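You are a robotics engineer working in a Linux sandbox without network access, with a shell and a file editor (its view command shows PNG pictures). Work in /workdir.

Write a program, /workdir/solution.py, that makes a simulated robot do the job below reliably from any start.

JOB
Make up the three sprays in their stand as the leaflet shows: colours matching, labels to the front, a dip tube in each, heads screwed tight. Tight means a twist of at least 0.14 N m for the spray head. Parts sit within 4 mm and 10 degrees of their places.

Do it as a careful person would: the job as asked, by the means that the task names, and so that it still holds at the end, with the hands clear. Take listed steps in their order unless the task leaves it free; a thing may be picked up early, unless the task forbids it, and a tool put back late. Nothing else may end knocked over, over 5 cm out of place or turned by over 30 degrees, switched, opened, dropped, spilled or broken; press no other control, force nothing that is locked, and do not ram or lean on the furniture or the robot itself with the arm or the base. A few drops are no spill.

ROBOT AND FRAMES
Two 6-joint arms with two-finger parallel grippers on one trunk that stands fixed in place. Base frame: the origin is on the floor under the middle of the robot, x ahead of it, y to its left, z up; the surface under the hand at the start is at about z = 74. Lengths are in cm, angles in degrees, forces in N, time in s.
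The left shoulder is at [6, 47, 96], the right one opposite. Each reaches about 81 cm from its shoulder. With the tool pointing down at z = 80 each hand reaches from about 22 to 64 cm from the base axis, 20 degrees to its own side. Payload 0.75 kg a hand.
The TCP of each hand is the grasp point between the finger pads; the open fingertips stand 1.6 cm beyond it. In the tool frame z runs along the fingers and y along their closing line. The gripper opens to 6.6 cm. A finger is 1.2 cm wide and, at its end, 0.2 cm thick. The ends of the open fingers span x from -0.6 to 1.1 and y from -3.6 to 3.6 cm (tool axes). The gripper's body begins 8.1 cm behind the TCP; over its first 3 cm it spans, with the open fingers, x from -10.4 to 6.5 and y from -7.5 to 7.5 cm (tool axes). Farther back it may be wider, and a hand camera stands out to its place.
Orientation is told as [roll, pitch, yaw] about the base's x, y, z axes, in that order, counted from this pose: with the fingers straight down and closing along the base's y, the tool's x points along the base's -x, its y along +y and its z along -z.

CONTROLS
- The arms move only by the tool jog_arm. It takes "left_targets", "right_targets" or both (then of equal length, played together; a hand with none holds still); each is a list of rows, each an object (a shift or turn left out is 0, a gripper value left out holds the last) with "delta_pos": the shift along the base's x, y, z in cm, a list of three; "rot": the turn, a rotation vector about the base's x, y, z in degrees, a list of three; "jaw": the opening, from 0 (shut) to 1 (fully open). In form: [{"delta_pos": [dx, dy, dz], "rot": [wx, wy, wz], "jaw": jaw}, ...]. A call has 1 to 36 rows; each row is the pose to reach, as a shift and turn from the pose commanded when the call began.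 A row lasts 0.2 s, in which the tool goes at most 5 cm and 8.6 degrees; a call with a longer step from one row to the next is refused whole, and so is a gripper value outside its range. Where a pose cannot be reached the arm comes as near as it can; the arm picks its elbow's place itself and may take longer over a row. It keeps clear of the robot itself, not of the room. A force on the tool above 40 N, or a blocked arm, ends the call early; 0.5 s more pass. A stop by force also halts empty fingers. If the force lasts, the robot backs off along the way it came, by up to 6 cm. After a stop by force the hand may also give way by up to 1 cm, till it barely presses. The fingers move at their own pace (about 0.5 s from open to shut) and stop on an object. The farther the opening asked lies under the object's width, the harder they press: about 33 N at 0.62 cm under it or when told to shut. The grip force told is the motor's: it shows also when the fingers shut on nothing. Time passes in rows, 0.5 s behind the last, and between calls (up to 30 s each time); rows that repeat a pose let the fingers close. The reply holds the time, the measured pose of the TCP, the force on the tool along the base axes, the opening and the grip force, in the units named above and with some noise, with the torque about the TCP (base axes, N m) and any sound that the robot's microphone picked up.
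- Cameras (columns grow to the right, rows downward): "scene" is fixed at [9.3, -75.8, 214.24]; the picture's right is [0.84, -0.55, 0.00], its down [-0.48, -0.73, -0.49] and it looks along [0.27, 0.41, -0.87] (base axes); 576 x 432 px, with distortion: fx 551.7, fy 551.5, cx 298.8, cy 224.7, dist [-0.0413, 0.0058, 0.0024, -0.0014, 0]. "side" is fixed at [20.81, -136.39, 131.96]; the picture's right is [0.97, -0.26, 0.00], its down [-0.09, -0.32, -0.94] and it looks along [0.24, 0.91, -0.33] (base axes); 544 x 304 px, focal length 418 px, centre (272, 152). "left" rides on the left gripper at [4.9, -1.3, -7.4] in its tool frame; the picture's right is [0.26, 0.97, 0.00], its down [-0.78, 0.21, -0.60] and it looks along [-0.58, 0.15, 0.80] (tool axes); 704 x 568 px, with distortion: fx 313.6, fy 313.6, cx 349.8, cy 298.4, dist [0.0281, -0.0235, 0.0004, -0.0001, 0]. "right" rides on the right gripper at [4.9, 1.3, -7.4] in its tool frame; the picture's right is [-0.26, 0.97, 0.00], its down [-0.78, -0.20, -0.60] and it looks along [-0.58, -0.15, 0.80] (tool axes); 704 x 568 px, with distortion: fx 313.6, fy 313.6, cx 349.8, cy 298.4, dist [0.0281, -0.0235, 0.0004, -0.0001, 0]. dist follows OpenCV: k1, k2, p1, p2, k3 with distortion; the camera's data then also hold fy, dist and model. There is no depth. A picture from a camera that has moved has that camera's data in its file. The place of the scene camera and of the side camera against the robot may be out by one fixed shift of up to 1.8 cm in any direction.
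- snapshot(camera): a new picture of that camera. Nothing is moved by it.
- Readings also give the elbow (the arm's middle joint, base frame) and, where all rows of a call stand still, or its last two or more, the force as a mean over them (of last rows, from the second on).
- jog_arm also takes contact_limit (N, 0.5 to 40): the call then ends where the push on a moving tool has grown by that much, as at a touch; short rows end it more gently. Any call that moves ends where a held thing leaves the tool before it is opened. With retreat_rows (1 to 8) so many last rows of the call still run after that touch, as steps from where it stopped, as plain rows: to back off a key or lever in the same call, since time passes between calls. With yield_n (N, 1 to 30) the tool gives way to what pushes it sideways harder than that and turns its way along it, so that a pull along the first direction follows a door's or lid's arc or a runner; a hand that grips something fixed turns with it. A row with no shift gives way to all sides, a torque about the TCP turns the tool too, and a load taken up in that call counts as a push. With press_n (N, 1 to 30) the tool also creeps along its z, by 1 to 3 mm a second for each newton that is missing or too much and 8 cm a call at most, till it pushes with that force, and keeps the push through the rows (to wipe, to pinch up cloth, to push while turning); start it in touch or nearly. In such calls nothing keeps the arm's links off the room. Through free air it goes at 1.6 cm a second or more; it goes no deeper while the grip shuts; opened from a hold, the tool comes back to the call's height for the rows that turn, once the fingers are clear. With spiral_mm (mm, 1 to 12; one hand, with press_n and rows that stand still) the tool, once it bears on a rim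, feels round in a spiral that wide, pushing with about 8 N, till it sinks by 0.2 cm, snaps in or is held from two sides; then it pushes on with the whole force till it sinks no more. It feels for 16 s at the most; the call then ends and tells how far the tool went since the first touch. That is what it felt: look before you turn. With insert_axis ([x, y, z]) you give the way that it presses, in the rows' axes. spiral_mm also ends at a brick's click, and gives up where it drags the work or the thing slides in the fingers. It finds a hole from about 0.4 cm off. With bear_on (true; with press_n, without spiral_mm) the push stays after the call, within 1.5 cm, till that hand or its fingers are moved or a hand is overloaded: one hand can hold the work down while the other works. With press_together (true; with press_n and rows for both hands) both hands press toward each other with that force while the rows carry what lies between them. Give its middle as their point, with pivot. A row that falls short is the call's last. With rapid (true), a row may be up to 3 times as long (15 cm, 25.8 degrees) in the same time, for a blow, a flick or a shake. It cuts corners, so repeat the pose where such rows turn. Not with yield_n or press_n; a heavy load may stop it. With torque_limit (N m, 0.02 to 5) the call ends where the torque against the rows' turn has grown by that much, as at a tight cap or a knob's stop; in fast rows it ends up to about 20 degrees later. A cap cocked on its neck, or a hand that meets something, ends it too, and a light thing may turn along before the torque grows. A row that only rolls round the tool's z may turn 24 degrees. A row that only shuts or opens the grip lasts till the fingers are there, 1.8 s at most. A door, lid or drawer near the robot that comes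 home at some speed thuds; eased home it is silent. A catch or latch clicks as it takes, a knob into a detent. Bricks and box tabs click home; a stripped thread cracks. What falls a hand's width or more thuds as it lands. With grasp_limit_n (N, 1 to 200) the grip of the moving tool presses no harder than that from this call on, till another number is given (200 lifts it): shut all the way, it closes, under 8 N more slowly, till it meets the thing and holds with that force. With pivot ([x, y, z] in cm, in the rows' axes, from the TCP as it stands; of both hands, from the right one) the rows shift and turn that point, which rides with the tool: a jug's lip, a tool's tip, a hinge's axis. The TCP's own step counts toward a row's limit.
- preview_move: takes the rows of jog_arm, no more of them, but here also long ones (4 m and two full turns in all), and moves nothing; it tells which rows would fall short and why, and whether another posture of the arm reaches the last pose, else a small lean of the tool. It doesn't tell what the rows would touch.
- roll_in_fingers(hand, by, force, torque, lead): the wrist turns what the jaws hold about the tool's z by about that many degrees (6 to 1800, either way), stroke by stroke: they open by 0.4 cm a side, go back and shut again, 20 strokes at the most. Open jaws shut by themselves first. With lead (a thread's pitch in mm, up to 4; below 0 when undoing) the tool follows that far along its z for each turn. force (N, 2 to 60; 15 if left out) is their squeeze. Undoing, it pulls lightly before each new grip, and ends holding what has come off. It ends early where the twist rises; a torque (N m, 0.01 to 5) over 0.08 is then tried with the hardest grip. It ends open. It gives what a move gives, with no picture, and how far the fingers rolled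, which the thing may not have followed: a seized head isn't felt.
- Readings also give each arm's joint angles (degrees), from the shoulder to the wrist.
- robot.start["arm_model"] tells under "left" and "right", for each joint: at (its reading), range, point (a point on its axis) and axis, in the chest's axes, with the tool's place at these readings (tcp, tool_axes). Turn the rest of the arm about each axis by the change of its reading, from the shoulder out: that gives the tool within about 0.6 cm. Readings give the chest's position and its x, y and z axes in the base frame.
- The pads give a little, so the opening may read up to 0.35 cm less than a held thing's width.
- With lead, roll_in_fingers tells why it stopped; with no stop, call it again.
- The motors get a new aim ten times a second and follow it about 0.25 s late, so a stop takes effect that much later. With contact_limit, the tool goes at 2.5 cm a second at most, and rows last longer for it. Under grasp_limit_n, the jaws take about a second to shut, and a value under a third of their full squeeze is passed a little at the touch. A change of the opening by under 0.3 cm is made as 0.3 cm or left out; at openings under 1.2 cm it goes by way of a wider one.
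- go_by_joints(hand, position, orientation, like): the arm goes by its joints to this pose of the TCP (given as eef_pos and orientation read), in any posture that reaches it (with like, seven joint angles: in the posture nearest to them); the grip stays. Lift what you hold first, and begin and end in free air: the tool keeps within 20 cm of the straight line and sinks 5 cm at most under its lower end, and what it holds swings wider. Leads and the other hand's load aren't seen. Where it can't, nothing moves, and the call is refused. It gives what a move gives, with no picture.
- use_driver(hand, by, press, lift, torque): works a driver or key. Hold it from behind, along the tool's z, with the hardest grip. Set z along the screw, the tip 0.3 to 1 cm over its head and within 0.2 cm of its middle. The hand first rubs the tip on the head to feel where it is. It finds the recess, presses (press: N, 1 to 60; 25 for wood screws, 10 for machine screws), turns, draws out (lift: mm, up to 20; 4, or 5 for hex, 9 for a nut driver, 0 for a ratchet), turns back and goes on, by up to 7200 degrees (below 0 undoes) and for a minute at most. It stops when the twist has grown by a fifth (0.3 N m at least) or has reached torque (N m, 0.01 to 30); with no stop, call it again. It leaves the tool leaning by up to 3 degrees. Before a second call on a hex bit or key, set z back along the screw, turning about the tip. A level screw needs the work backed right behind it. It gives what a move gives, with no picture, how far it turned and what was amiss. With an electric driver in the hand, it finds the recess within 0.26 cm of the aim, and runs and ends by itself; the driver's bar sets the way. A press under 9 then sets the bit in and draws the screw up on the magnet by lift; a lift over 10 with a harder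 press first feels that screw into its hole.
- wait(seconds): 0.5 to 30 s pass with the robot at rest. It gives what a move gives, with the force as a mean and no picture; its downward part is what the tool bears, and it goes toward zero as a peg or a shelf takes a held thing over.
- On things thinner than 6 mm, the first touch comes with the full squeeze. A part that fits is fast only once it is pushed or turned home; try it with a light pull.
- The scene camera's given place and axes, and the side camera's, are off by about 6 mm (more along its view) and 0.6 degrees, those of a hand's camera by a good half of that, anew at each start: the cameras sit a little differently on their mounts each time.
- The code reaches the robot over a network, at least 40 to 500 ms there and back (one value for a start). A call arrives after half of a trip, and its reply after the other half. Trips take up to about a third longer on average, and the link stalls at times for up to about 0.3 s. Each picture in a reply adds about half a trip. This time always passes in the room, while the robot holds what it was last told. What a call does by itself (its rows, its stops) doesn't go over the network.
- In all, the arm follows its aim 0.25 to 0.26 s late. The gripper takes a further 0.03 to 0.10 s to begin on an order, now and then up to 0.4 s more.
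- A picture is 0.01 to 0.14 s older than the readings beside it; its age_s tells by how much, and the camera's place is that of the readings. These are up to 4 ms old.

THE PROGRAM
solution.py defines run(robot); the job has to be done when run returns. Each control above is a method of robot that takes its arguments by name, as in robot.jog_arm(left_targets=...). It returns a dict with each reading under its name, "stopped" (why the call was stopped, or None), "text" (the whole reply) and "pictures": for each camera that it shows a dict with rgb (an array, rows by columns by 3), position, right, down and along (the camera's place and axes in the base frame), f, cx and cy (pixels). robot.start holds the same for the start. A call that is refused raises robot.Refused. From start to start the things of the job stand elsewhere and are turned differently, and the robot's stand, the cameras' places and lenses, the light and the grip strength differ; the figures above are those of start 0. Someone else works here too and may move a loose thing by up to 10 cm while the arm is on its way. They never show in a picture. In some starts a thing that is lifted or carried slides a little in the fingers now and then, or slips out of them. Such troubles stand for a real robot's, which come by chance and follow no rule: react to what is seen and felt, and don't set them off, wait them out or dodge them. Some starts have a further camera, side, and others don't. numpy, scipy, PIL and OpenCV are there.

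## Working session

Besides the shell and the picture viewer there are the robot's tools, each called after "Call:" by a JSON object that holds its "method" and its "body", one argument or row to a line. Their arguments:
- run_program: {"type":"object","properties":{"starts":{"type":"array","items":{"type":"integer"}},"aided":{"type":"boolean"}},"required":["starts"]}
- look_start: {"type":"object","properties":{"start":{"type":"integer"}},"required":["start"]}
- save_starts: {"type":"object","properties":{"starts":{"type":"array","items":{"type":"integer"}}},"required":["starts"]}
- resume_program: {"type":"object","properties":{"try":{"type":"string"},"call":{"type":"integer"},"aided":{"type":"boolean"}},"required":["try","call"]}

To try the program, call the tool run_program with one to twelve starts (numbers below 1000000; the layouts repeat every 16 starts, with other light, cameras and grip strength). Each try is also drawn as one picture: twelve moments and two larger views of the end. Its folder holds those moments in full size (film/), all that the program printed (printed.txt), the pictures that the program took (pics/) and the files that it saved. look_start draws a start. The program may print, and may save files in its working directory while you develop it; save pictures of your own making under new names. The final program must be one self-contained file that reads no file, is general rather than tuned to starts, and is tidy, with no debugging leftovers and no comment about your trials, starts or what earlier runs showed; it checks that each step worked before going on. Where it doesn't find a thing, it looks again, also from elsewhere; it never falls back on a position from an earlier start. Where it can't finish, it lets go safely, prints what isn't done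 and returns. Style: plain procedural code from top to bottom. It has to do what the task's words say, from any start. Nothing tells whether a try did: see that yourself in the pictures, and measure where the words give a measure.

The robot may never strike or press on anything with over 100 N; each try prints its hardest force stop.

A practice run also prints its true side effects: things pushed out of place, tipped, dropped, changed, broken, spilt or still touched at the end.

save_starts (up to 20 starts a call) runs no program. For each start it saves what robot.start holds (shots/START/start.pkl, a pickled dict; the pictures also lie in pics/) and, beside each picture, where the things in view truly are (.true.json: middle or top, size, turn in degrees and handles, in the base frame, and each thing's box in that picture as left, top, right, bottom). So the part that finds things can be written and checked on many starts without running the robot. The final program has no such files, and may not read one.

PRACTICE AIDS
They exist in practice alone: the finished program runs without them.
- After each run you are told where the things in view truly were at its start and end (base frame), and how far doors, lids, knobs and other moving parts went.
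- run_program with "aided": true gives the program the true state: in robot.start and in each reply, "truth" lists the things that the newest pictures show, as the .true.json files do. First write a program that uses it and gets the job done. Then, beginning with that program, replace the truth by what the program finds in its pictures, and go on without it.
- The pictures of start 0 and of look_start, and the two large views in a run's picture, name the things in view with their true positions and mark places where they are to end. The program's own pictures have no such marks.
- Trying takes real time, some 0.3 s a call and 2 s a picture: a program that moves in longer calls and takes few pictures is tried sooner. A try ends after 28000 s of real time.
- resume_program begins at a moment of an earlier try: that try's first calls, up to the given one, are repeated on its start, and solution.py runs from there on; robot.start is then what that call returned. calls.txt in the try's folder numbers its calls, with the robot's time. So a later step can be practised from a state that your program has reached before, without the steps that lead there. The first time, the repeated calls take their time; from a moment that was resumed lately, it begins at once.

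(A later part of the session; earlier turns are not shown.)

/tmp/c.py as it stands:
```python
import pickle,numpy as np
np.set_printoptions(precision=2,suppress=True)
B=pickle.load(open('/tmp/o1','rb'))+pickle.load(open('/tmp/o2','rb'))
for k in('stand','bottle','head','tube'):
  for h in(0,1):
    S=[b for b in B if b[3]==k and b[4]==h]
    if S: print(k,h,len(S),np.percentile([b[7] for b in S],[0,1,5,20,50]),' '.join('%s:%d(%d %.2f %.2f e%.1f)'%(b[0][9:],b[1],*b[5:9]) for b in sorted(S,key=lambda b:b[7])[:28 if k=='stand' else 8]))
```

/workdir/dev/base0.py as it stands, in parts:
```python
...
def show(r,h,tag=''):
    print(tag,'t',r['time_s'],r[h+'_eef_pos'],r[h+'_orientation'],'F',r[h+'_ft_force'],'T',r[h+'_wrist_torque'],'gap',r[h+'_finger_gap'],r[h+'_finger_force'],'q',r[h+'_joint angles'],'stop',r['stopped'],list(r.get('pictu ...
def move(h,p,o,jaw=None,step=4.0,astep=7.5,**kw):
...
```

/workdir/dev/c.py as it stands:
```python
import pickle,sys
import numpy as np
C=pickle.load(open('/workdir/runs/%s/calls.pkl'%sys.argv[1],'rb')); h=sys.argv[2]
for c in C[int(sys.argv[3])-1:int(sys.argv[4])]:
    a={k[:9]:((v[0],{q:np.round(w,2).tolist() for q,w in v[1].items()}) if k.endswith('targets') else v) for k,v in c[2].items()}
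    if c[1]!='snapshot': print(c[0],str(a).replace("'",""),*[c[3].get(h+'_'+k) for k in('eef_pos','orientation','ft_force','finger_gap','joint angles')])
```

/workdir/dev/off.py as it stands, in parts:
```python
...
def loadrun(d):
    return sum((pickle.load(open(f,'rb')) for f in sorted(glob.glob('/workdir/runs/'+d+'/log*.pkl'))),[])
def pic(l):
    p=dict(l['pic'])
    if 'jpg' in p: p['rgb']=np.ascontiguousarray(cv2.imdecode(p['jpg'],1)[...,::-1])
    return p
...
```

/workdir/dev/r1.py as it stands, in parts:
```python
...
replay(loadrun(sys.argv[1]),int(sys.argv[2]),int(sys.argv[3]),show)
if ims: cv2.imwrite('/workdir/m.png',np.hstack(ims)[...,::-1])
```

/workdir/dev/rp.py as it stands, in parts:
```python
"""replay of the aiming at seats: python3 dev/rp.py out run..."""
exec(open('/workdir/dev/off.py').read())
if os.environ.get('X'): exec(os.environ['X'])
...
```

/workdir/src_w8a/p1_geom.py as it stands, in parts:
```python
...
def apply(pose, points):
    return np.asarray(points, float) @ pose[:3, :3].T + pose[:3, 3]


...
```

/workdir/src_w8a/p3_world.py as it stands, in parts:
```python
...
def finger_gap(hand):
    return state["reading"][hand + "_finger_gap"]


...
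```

```bash
cd /workdir && cat > dev/ht.py <<'E'
"""python3 dev/ht.py run ... : for every held tube: time line of pose in hand, own pictures"""
exec(open('/workdir/dev/off.py').read())
rows=[]
for run in sys.argv[1:]:
    L=loadrun(run); last=None; ims=[]
    for i,l in enumerate(L[:-1]):
        N=l['model']['nodes']; h=l['cam']
        t=[n for n,d in N.items() if d.get('kind')=='tube' and d['parent']==h]
        if t:
            P=L[i+1]['model']['nodes'][t[0]]['pose']
            print(run,i,'c%d t%.0f'%(l['call'],l['read']['time_s']),h,t[0],l['tag'][:25],'gap %.2f'%l['read'][h+'_finger_gap'],'F %.0f'%l['read'][h+'_finger_force'],'plug',apply(P,(0,0,13.9)),'dir',-P[:3,2])
            im=pic(l)['rgb'][::-1,::-1]; c=(250,390) if h=='right' else (250,390)
            im=np.ascontiguousarray(im[270:450,290:420]); cv2.putText(im,'%d'%l['call'],(2,12),0,.45,(255,0,0)); ims.append(im)
    ims=ims[-24:] if len(ims)<=24 else [ims[int(k)] for k in np.linspace(0,len(ims)-1,24)]
    ims+=[ims[0]*0]*(24-len(ims)); rows+=[np.hstack(ims[:12]),np.hstack(ims[12:])]
cv2.imwrite('/workdir/m.png',np.vstack(rows)[...,::-1])
E
python3 dev/ht.py 022_start100 022_start107 022_start102 | cut -c1-170
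```

```text
022_start100 76 c296 t592 left dip tube 3 pick gap 1.12 F 16 plug [ 0.36 -0.02  1.26] dir [ 0.48 -0.01  0.88]
022_start100 77 c299 t599 left dip tube 3 lower<place gap 1.12 F 16 plug [ 0.42 -0.    1.29] dir [ 0.47 -0.01  0.88]
022_start100 79 c304 t611 left dip tube 3 aim<lower<place gap 1.12 F 16 plug [0.47 0.01 1.38] dir [ 0.47 -0.    0.88]
022_start100 81 c309 t618 left dip tube 3 aim<lower<place gap 1.12 F 16 plug [0.46 0.01 1.41] dir [ 0.47 -0.    0.88]
022_start100 83 c315 t626 left dip tube 3 is_in_line<lower<place gap 1.12 F 16 plug [0.47 0.   1.46] dir [ 0.48 -0.    0.88]
022_start100 85 c321 t634 left dip tube 3 is_in_line<lower<place gap 1.12 F 16 plug [ 0.04  0.01 14.85] dir [-0.  0. -1.]
022_start100 90 c347 t682 right dip tube 3 pick gap 1.09 F 16 plug [0.15 0.08 1.21] dir [-0.14 -0.    0.99]
022_start100 91 c350 t687 right dip tube 3 lower<place gap 1.09 F 17 plug [0.13 0.04 1.26] dir [-0.14 -0.    0.99]
022_start100 92 c352 t689 right dip tube 3 aim<lower<place gap 1.09 F 16 plug [ 0.11 -0.01  1.3 ] dir [-0.14  0.    0.99]
022_start100 97 c370 t723 right dip tube 3 survey gap 1.09 F 16 plug [ 0.11 -0.01  1.3 ] dir [-0.14  0.    0.99]
022_start100 98 c373 t728 right dip tube 3 survey gap 1.09 F 16 plug [ 0.11 -0.01  1.3 ] dir [-0.14  0.    0.99]
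022_start100 99 c376 t732 right dip tube 3 survey gap 1.09 F 16 plug [ 0.11 -0.01  1.3 ] dir [-0.14  0.    0.99]
022_start100 100 c379 t736 right dip tube 3 survey gap 1.09 F 16 plug [ 0.11 -0.    1.31] dir [-0.14  0.    0.99]
022_start100 101 c382 t743 right dip tube 3 lower<place gap 1.09 F 16 plug [ 0.07 -0.03  1.38] dir [-0.14  0.02  0.99]
022_start100 102 c384 t745 right dip tube 3 aim<lower<place gap 1.09 F 16 plug [ 0.07 -0.03  1.39] dir [-0.14  0.02  0.99]
022_start100 107 c402 t779 right dip tube 3 survey gap 1.09 F 16 plug [ 0.07 -0.03  1.39] dir [-0.14  0.02  0.99]
022_start100 108 c405 t784 right dip tube 3 survey gap 1.09 F 16 plug [ 0.07 -0.03  1.39] dir [-0.14  0.02  0.99]
022_start100 109 c408 t788 right dip tube 3 survey gap 1.09 F 16 plug [ 0.07 -0.03  1.39] dir [-0.14  0.02  0.99]
022_start100 110 c411 t793 right dip tube 3 survey gap 1.09 F 16 plug [ 0.07 -0.03  1.4 ] dir [-0.14  0.02  0.99]
022_start100 111 c414 t799 right dip tube 3 lower<place gap 1.09 F 15 plug [ 0.06 -0.03  1.4 ] dir [-0.14  0.02  0.99]
022_start100 112 c416 t802 right dip tube 3 aim<lower<place gap 1.09 F 16 plug [ 0.06 -0.03  1.39] dir [-0.14  0.02  0.99]
022_start100 117 c434 t834 right dip tube 3 survey gap 1.09 F 15 plug [ 0.06 -0.03  1.39] dir [-0.14  0.02  0.99]
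022_start100 118 c437 t840 right dip tube 3 survey gap 1.09 F 16 plug [ 0.06 -0.03  1.39] dir [-0.14  0.02  0.99]
022_start100 119 c440 t844 right dip tube 3 survey gap 1.12 F 16 plug [ 0.06 -0.03  1.39] dir [-0.14  0.02  0.99]
022_start100 120 c443 t849 right dip tube 3 survey gap 1.12 F 17 plug [ 0.06 -0.03  1.39] dir [-0.14  0.02  0.99]
022_start100 121 c446 t856 right dip tube 3 lower<place gap 1.12 F 17 plug [ 0.1  -0.02  1.4 ] dir [-0.14  0.02  0.99]
022_start100 122 c448 t858 right dip tube 3 aim<lower<place gap 1.12 F 17 plug [ 0.08 -0.01  1.5 ] dir [-0.14  0.01  0.99]
022_start100 127 c466 t891 right dip tube 3 survey gap 1.12 F 16 plug [ 0.08 -0.01  1.5 ] dir [-0.14  0.01  0.99]
022_start100 128 c469 t897 right dip tube 3 survey gap 1.12 F 16 plug [ 0.08 -0.01  1.5 ] dir [-0.14  0.01  0.99]
022_start100 129 c472 t901 right dip tube 3 survey gap 1.12 F 16 plug [ 0.08 -0.01  1.5 ] dir [-0.14  0.01  0.99]
022_start107 99 c372 t559 left dip tube 3 pick gap 1.09 F 17 plug [0.16 0.02 1.27] dir [0.26 0.01 0.97]
022_start107 100 c375 t565 left dip tube 3 lower<place gap 1.09 F 17 plug [0.19 0.01 1.36] dir [0.24 0.01 0.97]
022_start107 101 c377 t567 left dip tube 3 aim<lower<place gap 1.09 F 17 plug [0.17 0.01 1.43] dir [0.24 0.01 0.97]
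022_start107 102 c380 t570 left dip tube 3 aim<lower<place gap 1.09 F 17 plug [0.15 0.01 1.47] dir [0.24 0.01 0.97]
022_start107 103 c384 t575 left dip tube 3 is_in_line<lower<place gap 1.09 F 17 plug [0.15 0.01 1.47] dir [0.24 0.01 0.97]
022_start107 104 c388 t581 left dip tube 3 is_in_line<lower<place gap 1.11 F 17 plug [ 0.03  0.   14.84] dir [-0.  0. -1.]
022_start107 108 c407 t613 right dip tube 3 pick gap 1.11 F 16 plug [ 0.33 -0.02  1.15] dir [-0.14  0.    0.99]
022_start107 109 c410 t620 right dip tube 3 lower<place gap 1.11 F 16 plug [ 0.33 -0.02  1.17] dir [-0.14  0.    0.99]
022_start107 110 c412 t622 right dip tube 3 aim<lower<place gap 1.11 F 16 plug [ 0.31 -0.02  1.21] dir [-0.14 -0.    0.99]
022_start107 115 c430 t651 right dip tube 3 survey gap 1.11 F 16 plug [ 0.31 -0.02  1.21] dir [-0.14 -0.    0.99]
022_start107 116 c433 t655 right dip tube 3 survey gap 1.11 F 16 plug [ 0.31 -0.02  1.21] dir [-0.14 -0.    0.99]
022_start107 117 c436 t659 right dip tube 3 survey gap 1.11 F 16 plug [ 0.31 -0.02  1.21] dir [-0.14 -0.    0.99]
022_start107 118 c439 t663 right dip tube 3 survey gap 1.11 F 17 plug [ 0.31 -0.02  1.21] dir [-0.14 -0.    0.99]
022_start107 119 c442 t668 right dip tube 3 lower<place gap 1.11 F 16 plug [ 0.31 -0.02  1.22] dir [-0.14 -0.    0.99]
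022_start107 120 c444 t670 right dip tube 3 aim<lower<place gap 1.11 F 16 plug [ 0.3  -0.02  1.23] dir [-0.14 -0.    0.99]
022_start107 139 c514 t776 left dip tube 2 pick gap 1.11 F 16 plug [ 0.38 -0.03  1.33] dir [ 0.25 -0.01  0.97]
022_start107 140 c517 t784 left dip tube 2 lower<place gap 1.11 F 16 plug [ 0.45 -0.01  1.35] dir [ 0.25 -0.01  0.97]
022_start107 141 c519 t786 left dip tube 2 aim<lower<place gap 1.11 F 16 plug [ 0.45 -0.    1.66] dir [ 0.25 -0.    0.97]
022_start107 142 c522 t790 left dip tube 2 aim<lower<place gap 1.11 F 17 plug [0.43 0.01 1.72] dir [ 0.25 -0.    0.97]
022_start107 143 c526 t794 left dip tube 2 aim<lower<place gap 1.11 F 16 plug [0.41 0.01 1.76] dir [ 0.25 -0.    0.97]
022_start107 144 c530 t798 left dip tube 2 is_in_line<lower<place gap 1.11 F 16 plug [0.41 0.01 1.78] dir [ 0.25 -0.    0.97]
022_start107 145 c534 t804 left dip tube 2 is_in_line<lower<place gap 1.11 F 16 plug [0.4  0.   1.64] dir [ 0.4  -0.01  0.91]
022_start107 147 c540 t814 left dip tube 2 aim<lower<place gap 1.11 F 16 plug [0.44 0.03 1.53] dir [0.24 0.   0.97]
022_start107 149 c545 t820 left dip tube 2 aim<lower<place gap 1.11 F 16 plug [0.43 0.02 1.54] dir [0.24 0.   0.97]
022_start107 151 c551 t826 left dip tube 2 is_in_line<lower<place gap 1.11 F 16 plug [0.41 0.02 1.6 ] dir [0.25 0.   0.97]
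022_start107 153 c557 t834 left dip tube 2 is_in_line<lower<place gap 1.11 F 16 plug [ 0.06 -0.02 14.85] dir [-0. -0. -1.]
022_start107 157 c576 t864 right dip tube 2 pick gap 1.11 F 16 plug [ 0.18 -0.01  1.32] dir [-0.14 -0.01  0.99]
022_start107 158 c579 t870 right dip tube 2 lower<place gap 1.11 F 16 plug [ 0.17 -0.01  1.33] dir [-0.14 -0.01  0.99]
022_start107 159 c581 t872 right dip tube 2 aim<lower<place gap 1.11 F 16 plug [0.16 0.01 1.34] dir [-0.14 -0.01  0.99]
022_start107 164 c599 t901 right dip tube 2 survey gap 1.11 F 16 plug [0.16 0.01 1.34] dir [-0.14 -0.01  0.99]
022_start107 165 c602 t906 right dip tube 2 survey gap 1.11 F 16 plug [0.16 0.01 1.34] dir [-0.14 -0.01  0.99]
022_start107 166 c605 t910 right dip tube 2 survey gap 1.11 F 16 plug [0.16 0.01 1.34] dir [-0.14 -0.01  0.99]
022_start107 167 c608 t913 right dip tube 2 survey gap 1.11 F 16 plug [0.16 0.01 1.34] dir [-0.14 -0.01  0.99]
022_start107 172 c626 t944 right dip tube 2 survey gap 1.11 F 16 plug [0.16 0.01 1.34] dir [-0.14 -0.01  0.99]
022_start107 173 c629 t947 right dip tube 2 survey gap 1.11 F 16 plug [0.16 0.01 1.34] dir [-0.14 -0.01  0.99]
022_start107 174 c632 t951 right dip tube 2 survey gap 1.11 F 16 plug [0.16 0.01 1.34] dir [-0.14 -0.01  0.99]
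022_start107 175 c635 t954 right dip tube 2 survey gap 1.11 F 16 plug [0.16 0.01 1.34] dir [-0.14 -0.01  0.99]
022_start107 180 c653 t985 right dip tube 2 survey gap 1.11 F 16 plug [0.16 0.01 1.34] dir [-0.14 -0.01  0.99]
022_start107 181 c656 t990 right dip tube 2 survey gap 1.11 F 16 plug [0.16 0.01 1.34] dir [-0.14 -0.01  0.99]
022_start107 182 c659 t993 right dip tube 2 survey gap 1.11 F 16 plug [0.16 0.01 1.34] dir [-0.14 -0.01  0.99]
022_start107 183 c662 t997 right dip tube 2 survey gap 1.11 F 15 plug [0.16 0.01 1.34] dir [-0.14 -0.01  0.99]
022_start107 188 c680 t1030 right dip tube 2 survey gap 1.11 F 16 plug [0.16 0.01 1.34] dir [-0.14 -0.01  0.99]
022_start107 189 c683 t1034 right dip tube 2 survey gap 1.11 F 15 plug [0.16 0.01 1.34] dir [-0.14 -0.01  0.99]
022_start107 190 c686 t1038 right dip tube 2 survey gap 1.11 F 16 plug [0.16 0.01 1.34] dir [-0.14 -0.01  0.99]
022_start107 191 c689 t1042 right dip tube 2 survey gap 1.11 F 15 plug [0.16 0.01 1.34] dir [-0.14 -0.01  0.99]
022_start102 82 c295 t455 left dip tube 2 pick gap 1.10 F 16 plug [ 0.43 -0.01  1.12] dir [-0.12 -0.01  0.99]
022_start102 83 c298 t460 left dip tube 2 lower<place gap 1.10 F 16 plug [0.43 0.   1.16] dir [-0.12 -0.01  0.99]
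022_start102 84 c300 t462 left dip tube 2 aim<lower<place gap 1.10 F 16 plug [0.41 0.02 1.2 ] dir [-0.12 -0.01  0.99]
022_start102 85 c304 t471 left dip tube 2 survey gap 1.12 F 16 plug [0.41 0.02 1.2 ] dir [-0.12 -0.01  0.99]
022_start102 86 c307 t475 left dip tube 2 survey gap 1.12 F 16 plug [0.41 0.02 1.2 ] dir [-0.12 -0.01  0.99]
022_start102 87 c310 t478 left dip tube 2 survey gap 1.10 F 16 plug [0.41 0.02 1.2 ] dir [-0.12 -0.01  0.99]
022_start102 88 c313 t482 left dip tube 2 survey gap 1.10 F 16 plug [0.41 0.02 1.2 ] dir [-0.12 -0.01  0.99]
022_start102 106 c386 t582 left dip tube 1 pick gap 1.10 F 16 plug [0.34 0.04 1.46] dir [-0.13 -0.    0.99]
022_start102 107 c389 t588 left dip tube 1 lower<place gap 1.10 F 16 plug [0.33 0.03 1.48] dir [-0.13 -0.    0.99]
022_start102 108 c391 t590 left dip tube 1 aim<lower<place gap 1.10 F 16 plug [0.31 0.02 1.52] dir [-0.13 -0.    0.99]
022_start102 109 c395 t598 left dip tube 1 survey gap 1.10 F 15 plug [0.31 0.02 1.52] dir [-0.13 -0.    0.99]
022_start102 110 c398 t602 left dip tube 1 survey gap 1.10 F 16 plug [0.31 0.02 1.52] dir [-0.13 -0.    0.99]
022_start102 111 c401 t605 left dip tube 1 survey gap 1.10 F 16 plug [0.31 0.02 1.52] dir [-0.13 -0.    0.99]
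022_start102 112 c404 t609 left dip tube 1 survey gap 1.10 F 15 plug [0.31 0.02 1.52] dir [-0.13 -0.    0.99]
022_start102 117 c421 t638 left dip tube 1 lower<place gap 1.10 F 16 plug [0.32 0.01 1.56] dir [-0.13 -0.    0.99]
022_start102 118 c423 t640 left dip tube 1 aim<lower<place gap 1.10 F 16 plug [0.3  0.01 1.74] dir [-0.13  0.    0.99]
022_start102 137 c494 t742 left dip tube 3 pick gap 1.12 F 16 plug [0.08 0.09 1.3 ] dir [-0.16 -0.    0.99]
022_start102 138 c497 t748 left dip tube 3 lower<place gap 1.12 F 15 plug [0.11 0.03 1.18] dir [-0.1  -0.02  0.99]
022_start102 139 c499 t750 left dip tube 3 aim<lower<place gap 1.12 F 16 plug [0.13 0.02 1.15] dir [-0.1  -0.02  0.99]
022_start102 140 c503 t759 left dip tube 3 survey gap 1.12 F 16 plug [0.13 0.02 1.15] dir [-0.1  -0.02  0.99]
022_start102 141 c506 t762 left dip tube 3 survey gap 1.12 F 16 plug [0.13 0.02 1.15] dir [-0.1  -0.02  0.99]
022_start102 142 c509 t766 left dip tube 3 survey gap 1.12 F 16 plug [0.13 0.02 1.15] dir [-0.1  -0.02  0.99]
022_start102 143 c512 t770 left dip tube 3 survey gap 1.12 F 16 plug [0.13 0.02 1.15] dir [-0.1  -0.02  0.99]
022_start102 148 c529 t800 left dip tube 3 lower<place gap 1.10 F 16 plug [0.08 0.03 1.48] dir [-0.1 -0.   1. ]
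022_start102 149 c531 t802 left dip tube 3 aim<lower<place gap 1.10 F 16 plug [0.07 0.04 1.52] dir [-0.1 -0.   1. ]
022_start102 150 c535 t810 left dip tube 3 survey gap 1.10 F 16 plug [0.07 0.04 1.52] dir [-0.1 -0.   1. ]
022_start102 151 c538 t814 left dip tube 3 survey gap 1.10 F 16 plug [0.07 0.04 1.52] dir [-0.1 -0.   1. ]
022_start102 152 c541 t818 left dip tube 3 survey gap 1.10 F 16 plug [0.07 0.04 1.52] dir [-0.1 -0.   1. ]
022_start102 153 c544 t822 left dip tube 3 survey gap 1.10 F 16 plug [0.07 0.04 1.52] dir [-0.1 -0.   1. ]
022_start102 158 c562 t850 left dip tube 3 survey gap 1.10 F 16 plug [0.07 0.04 1.52] dir [-0.1 -0.   1. ]
022_start102 159 c565 t854 left dip tube 3 survey gap 1.10 F 16 plug [0.07 0.04 1.52] dir [-0.1 -0.   1. ]
022_start102 160 c568 t858 left dip tube 3 survey gap 1.10 F 16 plug [0.07 0.04 1.52] dir [-0.1 -0.   1. ]
022_start102 161 c571 t862 left dip tube 3 survey gap 1.10 F 16 plug [0.07 0.04 1.52] dir [-0.1 -0.   1. ]
022_start102 166 c589 t889 left dip tube 3 survey gap 1.10 F 16 plug [0.07 0.04 1.52] dir [-0.1 -0.   1. ]
022_start102 167 c592 t893 left dip tube 3 survey gap 1.10 F 16 plug [0.07 0.04 1.52] dir [-0.1 -0.   1. ]
022_start102 168 c595 t897 left dip tube 3 survey gap 1.10 F 16 plug [0.07 0.04 1.52] dir [-0.1 -0.   1. ]
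022_start102 169 c598 t901 left dip tube 3 survey gap 1.10 F 16 plug [0.07 0.04 1.52] dir [-0.1 -0.   1. ]
022_start102 174 c616 t932 left dip tube 3 survey gap 1.10 F 16 plug [0.07 0.04 1.52] dir [-0.1 -0.   1. ]
022_start102 175 c619 t936 left dip tube 3 survey gap 1.10 F 16 plug [0.07 0.04 1.52] dir [-0.1 -0.   1. ]
022_start102 176 c622 t940 left dip tube 3 survey gap 1.10 F 16 plug [0.07 0.04 1.52] dir [-0.1 -0.   1. ]
022_start102 177 c625 t944 left dip tube 3 survey gap 1.10 F 16 plug [0.07 0.04 1.52] dir [-0.1 -0.   1. ]
022_start102 182 c643 t971 left dip tube 3 survey gap 1.10 F 16 plug [0.07 0.04 1.51] dir [-0.1 -0.   1. ]
022_start102 183 c646 t975 left dip tube 3 survey gap 1.10 F 16 plug [0.07 0.04 1.51] dir [-0.1 -0.   1. ]
022_start102 184 c649 t979 left dip tube 3 survey gap 1.10 F 16 plug [0.07 0.04 1.51] dir [-0.1 -0.   1. ]
022_start102 185 c652 t983 left dip tube 3 survey gap 1.10 F 16 plug [0.07 0.04 1.51] dir [-0.1 -0.   1. ]
022_start102 190 c670 t1012 left dip tube 3 survey gap 1.10 F 16 plug [0.07 0.04 1.51] dir [-0.1 -0.   1. ]
022_start102 191 c673 t1016 left dip tube 3 survey gap 1.10 F 16 plug [0.07 0.04 1.51] dir [-0.1 -0.   1. ]
022_start102 192 c676 t1019 left dip tube 3 survey gap 1.10 F 16 plug [0.07 0.04 1.51] dir [-0.1 -0.   1. ]
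022_start102 193 c679 t1023 left dip tube 3 survey gap 1.10 F 15 plug [0.07 0.04 1.51] dir [-0.1 -0.   1. ]
022_start102 198 c697 t1052 left dip tube 3 survey gap 1.10 F 16 plug [0.07 0.04 1.51] dir [-0.1 -0.   1. ]
022_start102 199 c700 t1055 left dip tube 3 survey gap 1.10 F 16 plug [0.07 0.04 1.51] dir [-0.1 -0.   1. ]
022_start102 200 c703 t1059 left dip tube 3 survey gap 1.10 F 16 plug [0.07 0.04 1.51] dir [-0.1 -0.   1. ]
022_start102 201 c706 t1063 left dip tube 3 survey gap 1.10 F 15 plug [0.07 0.04 1.51] dir [-0.1 -0.   1. ]
```

View /workdir/m.png

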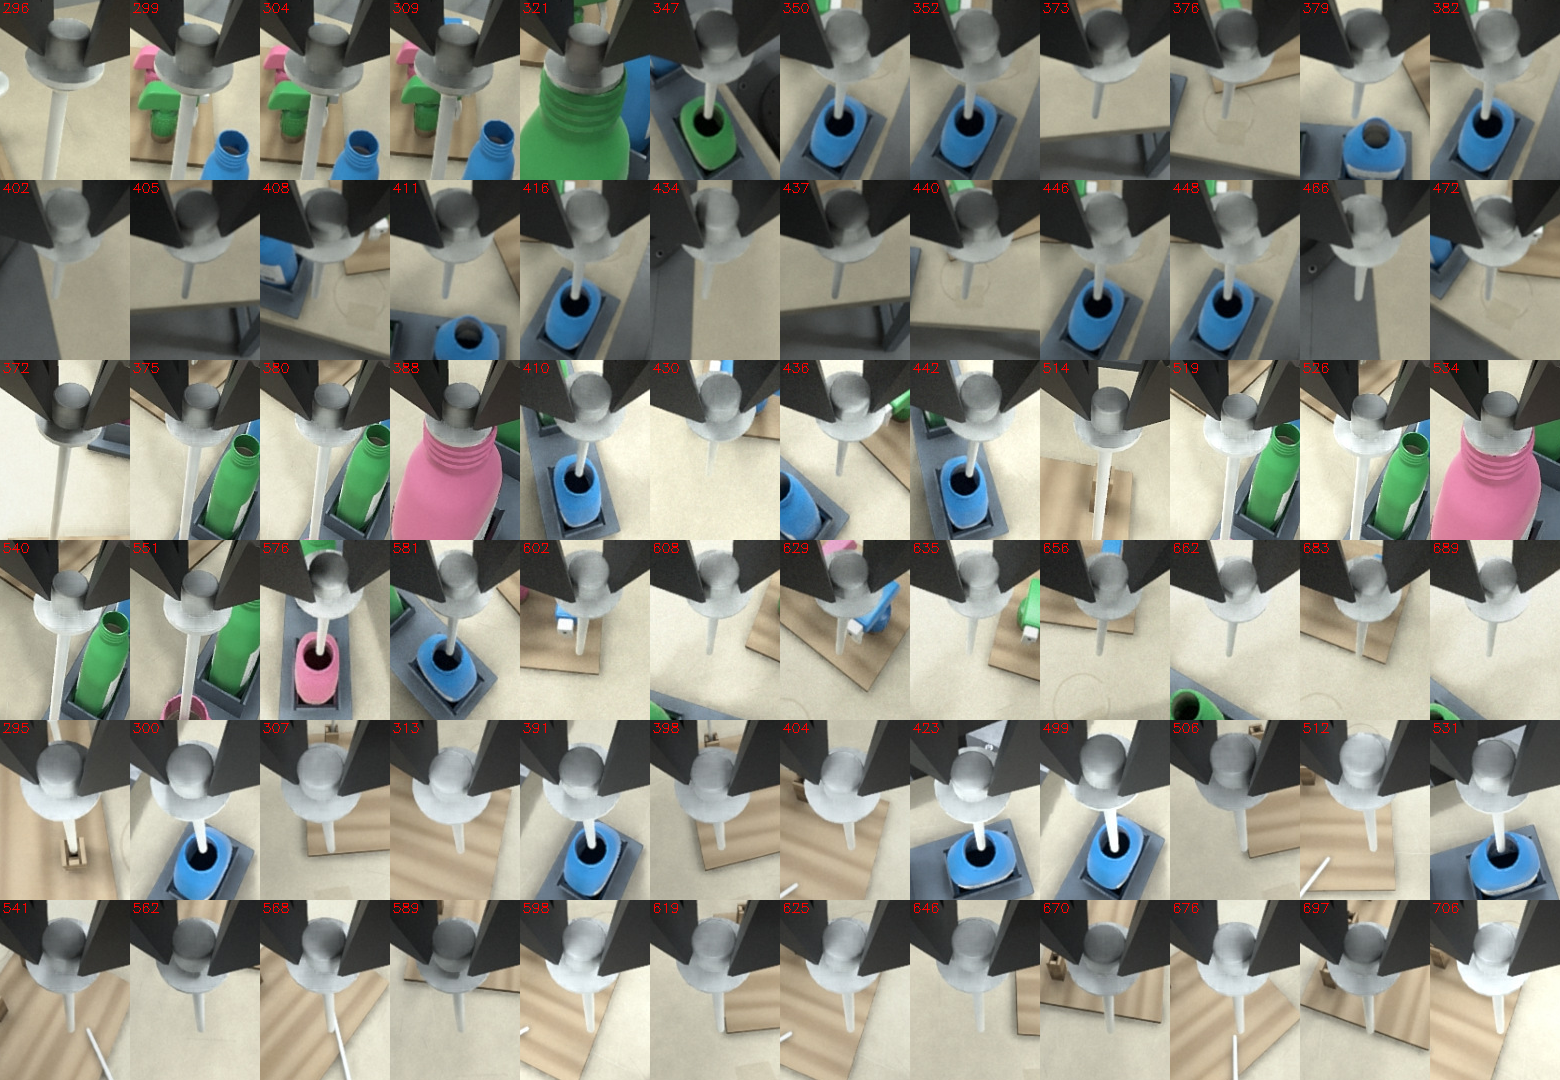

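```bash
cd /workdir && head -24 runs/022_start102/notes.txt | grep -v "^  File\|^    [a-z~]\|Traceback" | cut -c1-200; python3 dev/c.py 022_start102 right 28 46; echo; head -34 runs/022_start100/notes.txt | grep -v "^    [a-z~]\|Traceback"| cut -c1-200;  python3 dev/c.py 022_start100 right 50 66
```

```text
c27 t37 carry blue bottle right bottle to None [ 52. -34.] cost 21.0 tilt 75
   #8 c30 r aim<grasp<pick<draw_stand_closer: s(320 0.83 1.1) bb(129 0.76 1.6) gb(39 0.74 0.3) pb(100 0.98 0.6) dt1(58 0.95 0.7) dt2(67 0.80 0.2) dt3(48 0.93 0.6)
   #9 c34 r aim<grasp<pick<draw_stand_closer: s(300 0.69 1.1) bb(129 0.69 1.3) gb(30 0.60 0.3) pb(80 1.00 0.6) dt1(40 0.92 0.1) dt2(47 0.87 0.2) dt3(35 0.91 0.1)
   #10 c39 r aim<grasp<pick<draw_stand_closer: s(282 0.78 0.7) bb(153 0.66 0.8) gb(34 0.71 0.1) pb(81 0.98 0.2) dt1(58 0.83 0.4) dt2(70 0.64 0.6) dt3(49 0.85 0.2)
c41 t81 STOP stopped in row 1 (right hand): the force on the tool passed its limit at 40 N (the readings are from after the stop); the commanded pose is now the me
c41 t82 TROUBLE the right hand met something
                                ~~~^^^^^^^^^^^^^^^^^^^^^^^^^^^^^^^^^^^^^^^^^^^^^^^^^^^^^
28 {right_tar: (9, {delta_pos: [2.49, 11.34, -28.82], rot: [5.0, -20.99, 51.73]})} [36.68, -3.61, 80.63] [-11.6, -18.1, 74.0] [1.8, 1.3, 4.6] 6.6 [56.9, 35.0, 0.0, 91.7, -10.8, 33.2, -7.3]
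29 {seconds: 0.5} [36.65, -3.59, 80.59] [-11.6, -18.2, 74.2] [1.8, 2.5, 3.4] 6.6 [56.9, 35.0, 0.0, 91.8, -10.7, 32.9, -7.4]
31 {right_tar: (2, {delta_pos: [1.78, 1.17, -3.08], rot: [0.73, -0.86, -1.68]})} [37.88, -2.81, 77.11] [-11.9, -18.4, 72.9] [-6.8, -8.8, 5.0] 6.6 [56.5, 41.1, 0.0, 88.4, -12.8, 30.3, -4.6]
32 {right_tar: (1, {delta_pos: [-0.32, 0.38, -0.01], rot: [-0.45, -0.16, 1.15]})} [37.9, -2.56, 77.04] [-12.3, -18.4, 73.8] [-7.3, -11.3, 3.3] 6.6 [56.7, 41.4, 0.0, 87.9, -13.0, 30.3, -5.1]
33 {seconds: 0.5} [37.89, -2.55, 77.05] [-12.3, -18.4, 73.8] [-6.6, -12.3, 2.7] 6.6 [56.7, 41.4, 0.0, 87.9, -13.0, 30.3, -5.1]
35 {right_tar: (6, {delta_pos: [-0.4, -0.78, -0.77], rot: [-6.92, -24.74, -1.99]})} [37.38, -2.2, 77.47] [-39.9, -17.9, 81.4] [-4.3, -0.2, 11.3] 6.56 [66.8, 43.4, 0.0, 92.7, -68.1, 37.2, 46.4]
36 {right_tar: (1, {delta_pos: [0.6, -0.88, -0.88], rot: [-0.17, 0.57, -0.78]})} [37.4, -2.2, 77.42] [-40.1, -18.5, 81.8] [-12.9, 0.2, 24.0] 6.48 [66.8, 43.4, 0.0, 93.2, -69.6, 36.6, 47.9]
37 {right_tar: (1, {delta_pos: [0.39, -0.98, -0.76], rot: [-1.32, 0.62, -1.24]})} [37.37, -2.24, 77.42] [-39.9, -18.7, 81.5] [-14.3, -4.9, 24.9] 6.48 [66.7, 43.3, 0.0, 93.3, -69.6, 36.6, 48.2]
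38 {seconds: 0.5} [37.38, -2.25, 77.41] [-39.8, -18.7, 81.3] [-14.0, -3.1, 26.6] 6.46 [66.7, 43.3, 0.0, 93.3, -69.4, 36.6, 48.2]
40 {right_tar: (1, {delta_pos: [0.42, -0.67, -0.74], rot: [-1.32, -0.63, -0.51]})} [37.41, -2.27, 77.44] [-40.1, -18.8, 81.0] [-21.3, -7.2, 30.0] 6.56 [66.8, 43.4, 0.0, 93.2, -69.6, 36.9, 48.7]
41 {right_tar: (1, {delta_pos: [0.37, -0.73, -0.8], rot: [-1.91, -0.29, 0.15]})} [37.37, -2.22, 77.47] [-40.5, -18.4, 81.6] [-3.6, -3.5, 5.4] 6.53 [67.0, 43.4, 0.0, 93.2, -69.9, 37.2, 48.4]
42 {seconds: 0.5} [37.36, -2.22, 77.47] [-40.5, -18.4, 81.6] [-3.3, -3.0, 4.7] 6.53 [67.0, 43.4, 0.0, 93.2, -69.9, 37.2, 48.4]
43 {right_tar: (3, {delta_pos: [-2.82, -0.2, 4.82], rot: [1.8, -0.56, 0.22]})} [34.67, -2.54, 81.14] [-40.2, -19.7, 81.3] [4.9, 10.9, -7.2] 6.6 [69.9, 36.5, 0.0, 98.0, -67.0, 39.2, 48.1]
44 {right_tar: (16, {delta_pos: [-7.07, -44.4, 23.48], rot: [24.31, 45.08, -75.39]})} [27.97, -46.28, 106.42] [2.1, -0.4, -7.9] [8.8, 0.9, 3.5] 6.6 [0.0, -26.9, 0.0, 115.1, 2.1, 91.1, 7.9]
45 {left_targ: (13, {delta_pos: [13.66, -3.82, 2.91], rot: [3.42, -0.71, -94.22]})} [27.88, -46.27, 106.44] [2.3, -0.3, -8.0] [9.1, 1.3, 3.2] 6.6 [-0.2, -27.0, 0.0, 115.1, 2.2, 91.3, 7.8]
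46 {seconds: 0.5} [27.88, -46.27, 106.44] [2.3, -0.3, -8.0] [9.1, 0.6, 3.3] 6.6 [-0.2, -27.0, 0.0, 115.1, 2.2, 91.3, 7.8]

c27 t45 pull left 0 6 [54.18  9.39] to [46.39  4.59] yaw 23 cost 59.8 left 10.3 tilt 8
   #8 c31 l aim<grasp<pull<draw_stand_closer: s(232 0.78 0.4)
   #9 c34 l aim<grasp<pull<draw_stand_closer: s(218 0.86 1.5)
c36 t95 pulled [-2.34 -1.87  0.  ] [0.4, 24.1, -2.6] 5.02 None
c37 t98 pulled [-0.06  0.08  0.  ] [0.8, 23.3, -0.1] 4.95 None
   #10 c43 l pull<draw_stand_closer: s(338 0.77 1.2) bb(78 0.85 0.4) pb(19 1.00 0.3)
c43 t107 pull right 0 8 [46.99  5.15] to [46.37 -3.64] yaw 58 cost 46.3 left 6.0 tilt 15
   #11 c47 r aim<grasp<pull<draw_stand_closer: s(318 0.88 1.0) dt3(31 0.32 0.1)
   #12 c50 r aim<grasp<pull<draw_stand_closer: s(313 0.75 1.4) dt3(22 0.00 0.0)
c52 t136 pulled [ 0.26 -0.31  0.  ] [14.6, 16.8, -16.5] 4.95 None
   #13 c58 r pull<draw_stand_closer: s(241 0.80 0.7) bb(88 0.90 0.7) gb(47 0.96 0.1) pb(26 1.00 0.3) dt1(30 0.98 0.5) dt2(9 1.00 0.1) dt3(45 1.00 0.3)
c58 t143 pull right 2 8 [46.79 -3.39] to [41.35  1.68] yaw 92 cost 47.7 left 6.0 tilt 45
   #14 c61 r aim<grasp<pull<draw_stand_closer: s(349 0.70 0.2) bb(74 1.00 0.8)
c62 t155 STOP stopped in row 4 (right hand): the force on the tool passed its limit at 40 N (the readings are from after the stop); the commanded pose is now the me
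c62 t158 TROUBLE the right hand met something
  File "solution.py", line 1883, in work
                         ~~~~~~~~~^^
  File "solution.py", line 1809, in next_step
                                         ~~~~~~~~~~~~~~~~~^^
  File "solution.py", line 1743, in draw_stand_closer
  File "solution.py", line 1698, in pull
  File "solution.py", line 1317, in grasp
  File "solution.py", line 821, in settle
<run_path>.Trouble: the right hand met something
51 {right_tar: (3, {jaw: 0.0}), grasp_lim: 200} [36.81, -1.01, 77.59] [-1.4, -11.2, 29.2] [-11.7, -17.1, 2.9] 4.92 [58.6, 47.3, 0.0, 72.2, -8.4, 51.7, 34.2]
52 {right_tar: (27, {delta_pos: [3.34, -12.96, 1.44], rot: [3.53, -0.72, 32.99]})} [39.75, -13.59, 77.06] [2.6, -12.8, 60.0] [14.6, 16.8, -16.5] 4.95 [42.0, 34.5, 0.0, 99.5, 11.1, 35.2, -26.8]
53 {right_tar: (1, {delta_pos: [-0.31, 0.2, -0.69], rot: [-0.12, 0.84, -1.28]})} [39.77, -13.68, 77.08] [2.5, -12.8, 60.2] [4.2, 5.6, -10.3] 4.95 [41.9, 34.4, 0.0, 99.5, 11.1, 35.2, -27.0]
54 {right_tar: (3, {jaw: 1.0}), grasp_lim: 200} [39.75, -13.71, 77.08] [2.5, -12.7, 60.2] [3.9, 4.3, -5.8] 6.6 [41.9, 34.4, 0.0, 99.5, 11.0, 35.3, -27.0]
55 {right_tar: (3, {delta_pos: [-0.61, -1.01, 3.87], rot: [0.13, 0.05, -0.2]})} [39.26, -14.4, 81.04] [2.6, -13.2, 60.0] [8.1, 8.8, -6.8] 6.6 [41.6, 28.2, 0.0, 101.5, 10.4, 39.1, -26.2]
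56 {right_tar: (3, {delta_pos: [2.61, 4.4, 6.84], rot: [0.98, -7.36, 18.53]})} [41.86, -10.36, 87.01] [-3.0, -15.9, 79.6] [-1.0, -1.8, -7.0] 6.6 [42.9, 28.2, 0.0, 88.5, 9.3, 49.2, -41.5]
57 {seconds: 0.5} [41.91, -10.29, 87.12] [-3.0, -15.9, 79.7] [-2.3, -2.6, -6.6] 6.6 [42.9, 28.2, 0.0, 88.2, 9.3, 49.4, -41.6]
59 {right_tar: (26, {delta_pos: [9.09, 12.36, -9.0], rot: [-36.48, -76.02, 137.03]})} [51.12, 2.01, 79.8] [0.8, 41.8, -120.4] [-11.8, -11.4, 4.0] 6.6 [44.6, 52.7, 0.0, 66.7, 25.7, 21.6, 144.6]
60 {seconds: 0.5} [51.13, 2.12, 79.73] [0.8, 41.8, -120.5] [-12.4, -12.2, 4.6] 6.6 [44.7, 53.0, 0.0, 66.3, 25.2, 21.5, 145.3]
62 {right_tar: (4, {delta_pos: [1.35, 2.33, -2.87], rot: [0.14, -0.34, 0.24]})} [52.32, 4.12, 77.19] [0.3, 41.8, -120.5] [7.5, 7.1, 2.8] 6.6 [45.2, 60.8, 0.0, 55.6, 22.9, 24.2, 148.0]
63 {seconds: 0.5} [52.32, 4.12, 77.18] [0.3, 41.8, -120.5] [7.9, 8.2, 2.6] 6.6 [45.2, 60.8, 0.0, 55.7, 22.9, 24.2, 148.0]
64 {right_tar: (4, {delta_pos: [-0.96, -1.98, 6.01], rot: [2.15, -2.04, -0.24]})} [51.2, 2.08, 81.57] [1.1, 43.4, -120.1] [14.4, 13.7, -6.5] 6.6 [44.6, 50.6, 0.0, 68.0, 27.1, 20.9, 143.2]
65 {right_tar: (18, {delta_pos: [-25.36, -48.96, 21.86], rot: [-45.09, -29.79, 117.29]})} [26.74, -46.32, 106.57] [2.7, 3.1, 5.3] [9.0, 0.0, 4.4] 6.6 [-0.4, -26.5, 0.0, 114.6, 2.4, 95.3, -5.5]
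66 {left_targ: (12, {delta_pos: [12.35, -1.98, 2.76], rot: [-3.13, -0.22, -87.86]})} [26.67, -46.34, 106.56] [2.7, 3.2, 5.4] [7.9, 1.5, 3.4] 6.6 [-0.5, -26.6, 0.0, 114.7, 2.4, 95.4, -5.7]
```

```bash
cd /workdir && cat dev/mock.py; cat src/p3_world.py
```

```text
exec(open('/workdir/dev/off.py').read())
def setq(h,q):
    r=dict(state['reading']); r[h+'_joint angles']=[q[0],q[1],0,*q[2:]]; take_reading(r)
def jog(hand,postures,pace=4.,gap=None,touch=False,first_rows=(),**o):
    P_=[joints(hand),*postures]; state['reading']=dict(state['reading']); state['reading']['time_s']+=.8+.2*sum(sweep(a,b) for a,b in zip(P_,P_[1:]))/pace/1.5
    if gap: state['reading'][hand+'_finger_gap']=gap
    if 'torque_limit' in o:
        n=held(hand); r0=wrist_room(hand,joints(hand))
        for q in postures:
            setq(hand,q)
            if nodes[n]['way']>0 and nodes[n]['turned']-wrist_room(hand,q)+r0>=735: return 'torque'
    setq(hand,postures[-1])
def set_fingers(hand,gap,force=200):
    state['reading']=dict(state['reading']); state['reading']['time_s']+=2
    if gap==0:
        n=sys._getframe(1).f_locals['name']; gap=HOLDS[nodes[n]['hold']]['width']
    state['reading'][hand+'_finger_gap']=gap
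def look(h):
    state['reading']=dict(state['reading']); state['reading']['time_s']+=1.2; state['looks']+=1
    for n in things():
        if 'front' in nodes[n] and sys._getframe(1).f_code.co_name=='read_front': nodes[n]['front']+=1
    return {n:dict(sound=True,missed=0) for n in things()}
def note(*a):
    if a[0] in('carry','pull','TROUBLE'): print('  t%.0f'%state['reading']['time_s'],*a)
if sys.argv[0].endswith('mock.py'):
  for k in map(int,sys.argv[1:]):
    restore(pickle.load(open('/workdir/dev/w_%d.pkl'%k,'rb'))); state['looks']=0; state['setbacks']=0; t0=time.time()
    print('== layout',k,'stand',world('stand')[:2,3],'%.0f'%heading(world('stand')[:3,0]),'over %.1f'%overreach(*stand_place()))
    try:
        for i in range(60):
            if not next_step(): break
    except Trouble as e: print('  TROUBLE',e); print(traceback.format_exc(limit=-4))
    print('  done t%.0f looks %d cpu %.0f over %.1f'%(state['reading']['time_s'],state['looks'],time.time()-t0,overreach(*stand_place())))
# ---------------------------------------------------------------- world model
# Every node (arm, hand, camera, thing) has a pose in its parent and six error terms in one
# covariance matrix, so that a picture corrects the things and the arms together.

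nodes = {}
state = {}
JOINT_DOUBT = (0.8, 0.6, 0.6, 3.0, 1.8, 3.2)
HAND_DOUBT = np.array([0.3, 0.3, 0.3, 0.1, 0.1, 0.12])


class Trouble(Exception):
    """A step did not work; the job looks again and goes on."""


def add_node(name, parent, pose, doubt, **more):
    if name not in nodes:
        nodes[name] = {"slot": slice(len(state["cov"]), len(state["cov"]) + 6)}
        state["cov"] = np.pad(state["cov"], (0, 6))
    nodes[name].update(more)
    reset_node(name, parent, pose, doubt)


def reset_node(name, parent, pose, doubt):
    slot = nodes[name]["slot"]
    nodes[name].update(parent=parent, pose=pose)
    state["cov"][slot] = state["cov"][:, slot] = 0
    add_doubt(name, doubt)


def add_doubt(name, doubt):
    slot = nodes[name]["slot"]
    state["cov"][slot, slot] += np.diag(np.square(doubt))


def world(name):
    return EYE if name is None else world(nodes[name]["parent"]) @ nodes[name]["pose"]


def lineage(name):
    return [] if name is None else [name] + lineage(nodes[name]["parent"])


def sensitivity(name, frame):
    """How the error terms move a node, as a nudge in the axes of frame."""
    out = np.zeros((6, len(state["cov"])))
    for link in lineage(name):
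        node = nodes[link]
        if "offset" in node:
            frames = arm_frames(node["hand"], joints(node["hand"]) + node["offset"])
            axes = [adjoint(inv(frame) @ joint)[:, axis] for joint, axis in zip(frames, (2, 1, 1, 0, 1, 0))]
            out[:, node["slot"]] = np.array(axes).T * MIRROR[node["hand"]]
        else:
            out[:, node["slot"]] = adjoint(inv(frame) @ world(link))
    return out


def relative_sensitivity(name, base):
    frame = world(name)
    return sensitivity(name, frame) - sensitivity(base, frame)


def correct(sense, prior, step, posterior):
    """Spread a measured step, whose covariance went from prior to posterior, over all nodes."""
    gain = state["cov"] @ sense.T @ inv(prior)
    change = gain @ step
    cov = state["cov"] - gain @ (prior - posterior) @ gain.T
    state["cov"] = (cov + cov.T) / 2
    for node in nodes.values():
        if "offset" in node:
            node["offset"] = node["offset"] + change[node["slot"]]
            node["pose"] = forward(node["hand"], joints(node["hand"]) + node["offset"])
        else:
            node["pose"] = node["pose"] @ nudge(change[node["slot"]])


def constrain(name, base, pose, doubt):
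    """Tell the model that a node lies at pose in base, give or take doubt."""
    sense = relative_sensitivity(name, base)
    prior = sense @ state["cov"] @ sense.T + 1e-8 * np.eye(6)
    gain = prior @ inv(prior + np.diag(np.square(doubt)))
    correct(sense, prior, gain @ difference(inv(world(base)) @ world(name), pose), prior - gain @ prior)


def reparent(name, parent):
    """Hand a node over to another parent, keeping its place and what is known of it."""
    mix = np.eye(len(state["cov"]))
    mix[nodes[name]["slot"]] = relative_sensitivity(name, parent)
    state["cov"] = mix @ state["cov"] @ mix.T
    nodes[name].update(pose=inv(world(parent)) @ world(name), parent=parent)


def remember():
    return {name: dict(node) for name, node in nodes.items()}, state["cov"].copy(), state["reading"]


def recall(memory):
    for name, node in memory[0].items():
        nodes[name].update(node)
    state.update(cov=memory[1].copy(), reading=memory[2])


def things(kind=None):
    """The things whose places are known."""
    return [name for name, node in nodes.items() if "kind" in node and kind in (None, node["kind"])
            and all(nodes[link].get("found", True) for link in lineage(name))]


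def family(name):
    return [other for other in things() if name in lineage(other)]


def held(hand):
    return next((name for name in things() if nodes[name]["parent"] == hand), None)


def joints(hand):
    return np.array(state["reading"][hand + "_joint angles"])[[0, 1, 3, 4, 5, 6]]


def finger_gap(hand):
    return state["reading"][hand + "_finger_gap"]


def take_reading(reply):
    """Follow the arms' readings; what was known of a hand's small errors fades as it moves."""
    state["reading"] = reply
    for hand in HANDS:
        arm, node = nodes[hand + " arm"], nodes[hand]
        pose = forward(hand, joints(hand) + arm["offset"])
        moved = difference(arm["pose"], pose)
        keep = math.exp(-norm(moved[:3]) / 150 - norm(moved[3:]) / 40)
        arm["pose"], node["pose"] = pose, nudge(keep * difference(EYE, node["pose"]))
        state["cov"][node["slot"]] *= keep
        state["cov"][:, node["slot"]] *= keep
        add_doubt(hand, HAND_DOUBT * math.sqrt(1 - keep ** 2))


def variety(shape):
    """Random costs that grow with the recent setbacks, so that what failed is tried another way."""
    return state["chance"].uniform(0, min(state["setbacks"], 3), shape)


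def camera_pose(picture):
    pose = shift(*picture["position"])
    left, _, right = np.linalg.svd(np.array([picture["right"], picture["down"], picture["along"]]).T)
    pose[:3, :3] = left @ right
    return pose


def begin(robot):
    nodes.clear()
    state.update(robot=robot, reading=robot.start, cov=np.zeros((0, 0)), slack={hand: np.zeros(6) for hand in HANDS},
                 chance=np.random.default_rng(0), heights=np.zeros(CHART_SIZE), setbacks=0)
    for hand in HANDS:
        pose = forward(hand, joints(hand))
        add_node(hand + " arm", None, pose, JOINT_DOUBT, hand=hand, offset=np.zeros(6))
        add_node(hand, hand + " arm", EYE, HAND_DOUBT)
        add_node(hand + " camera", hand, inv(pose) @ camera_pose(robot.start["pictures"][hand]), (0.3,) * 6)
```

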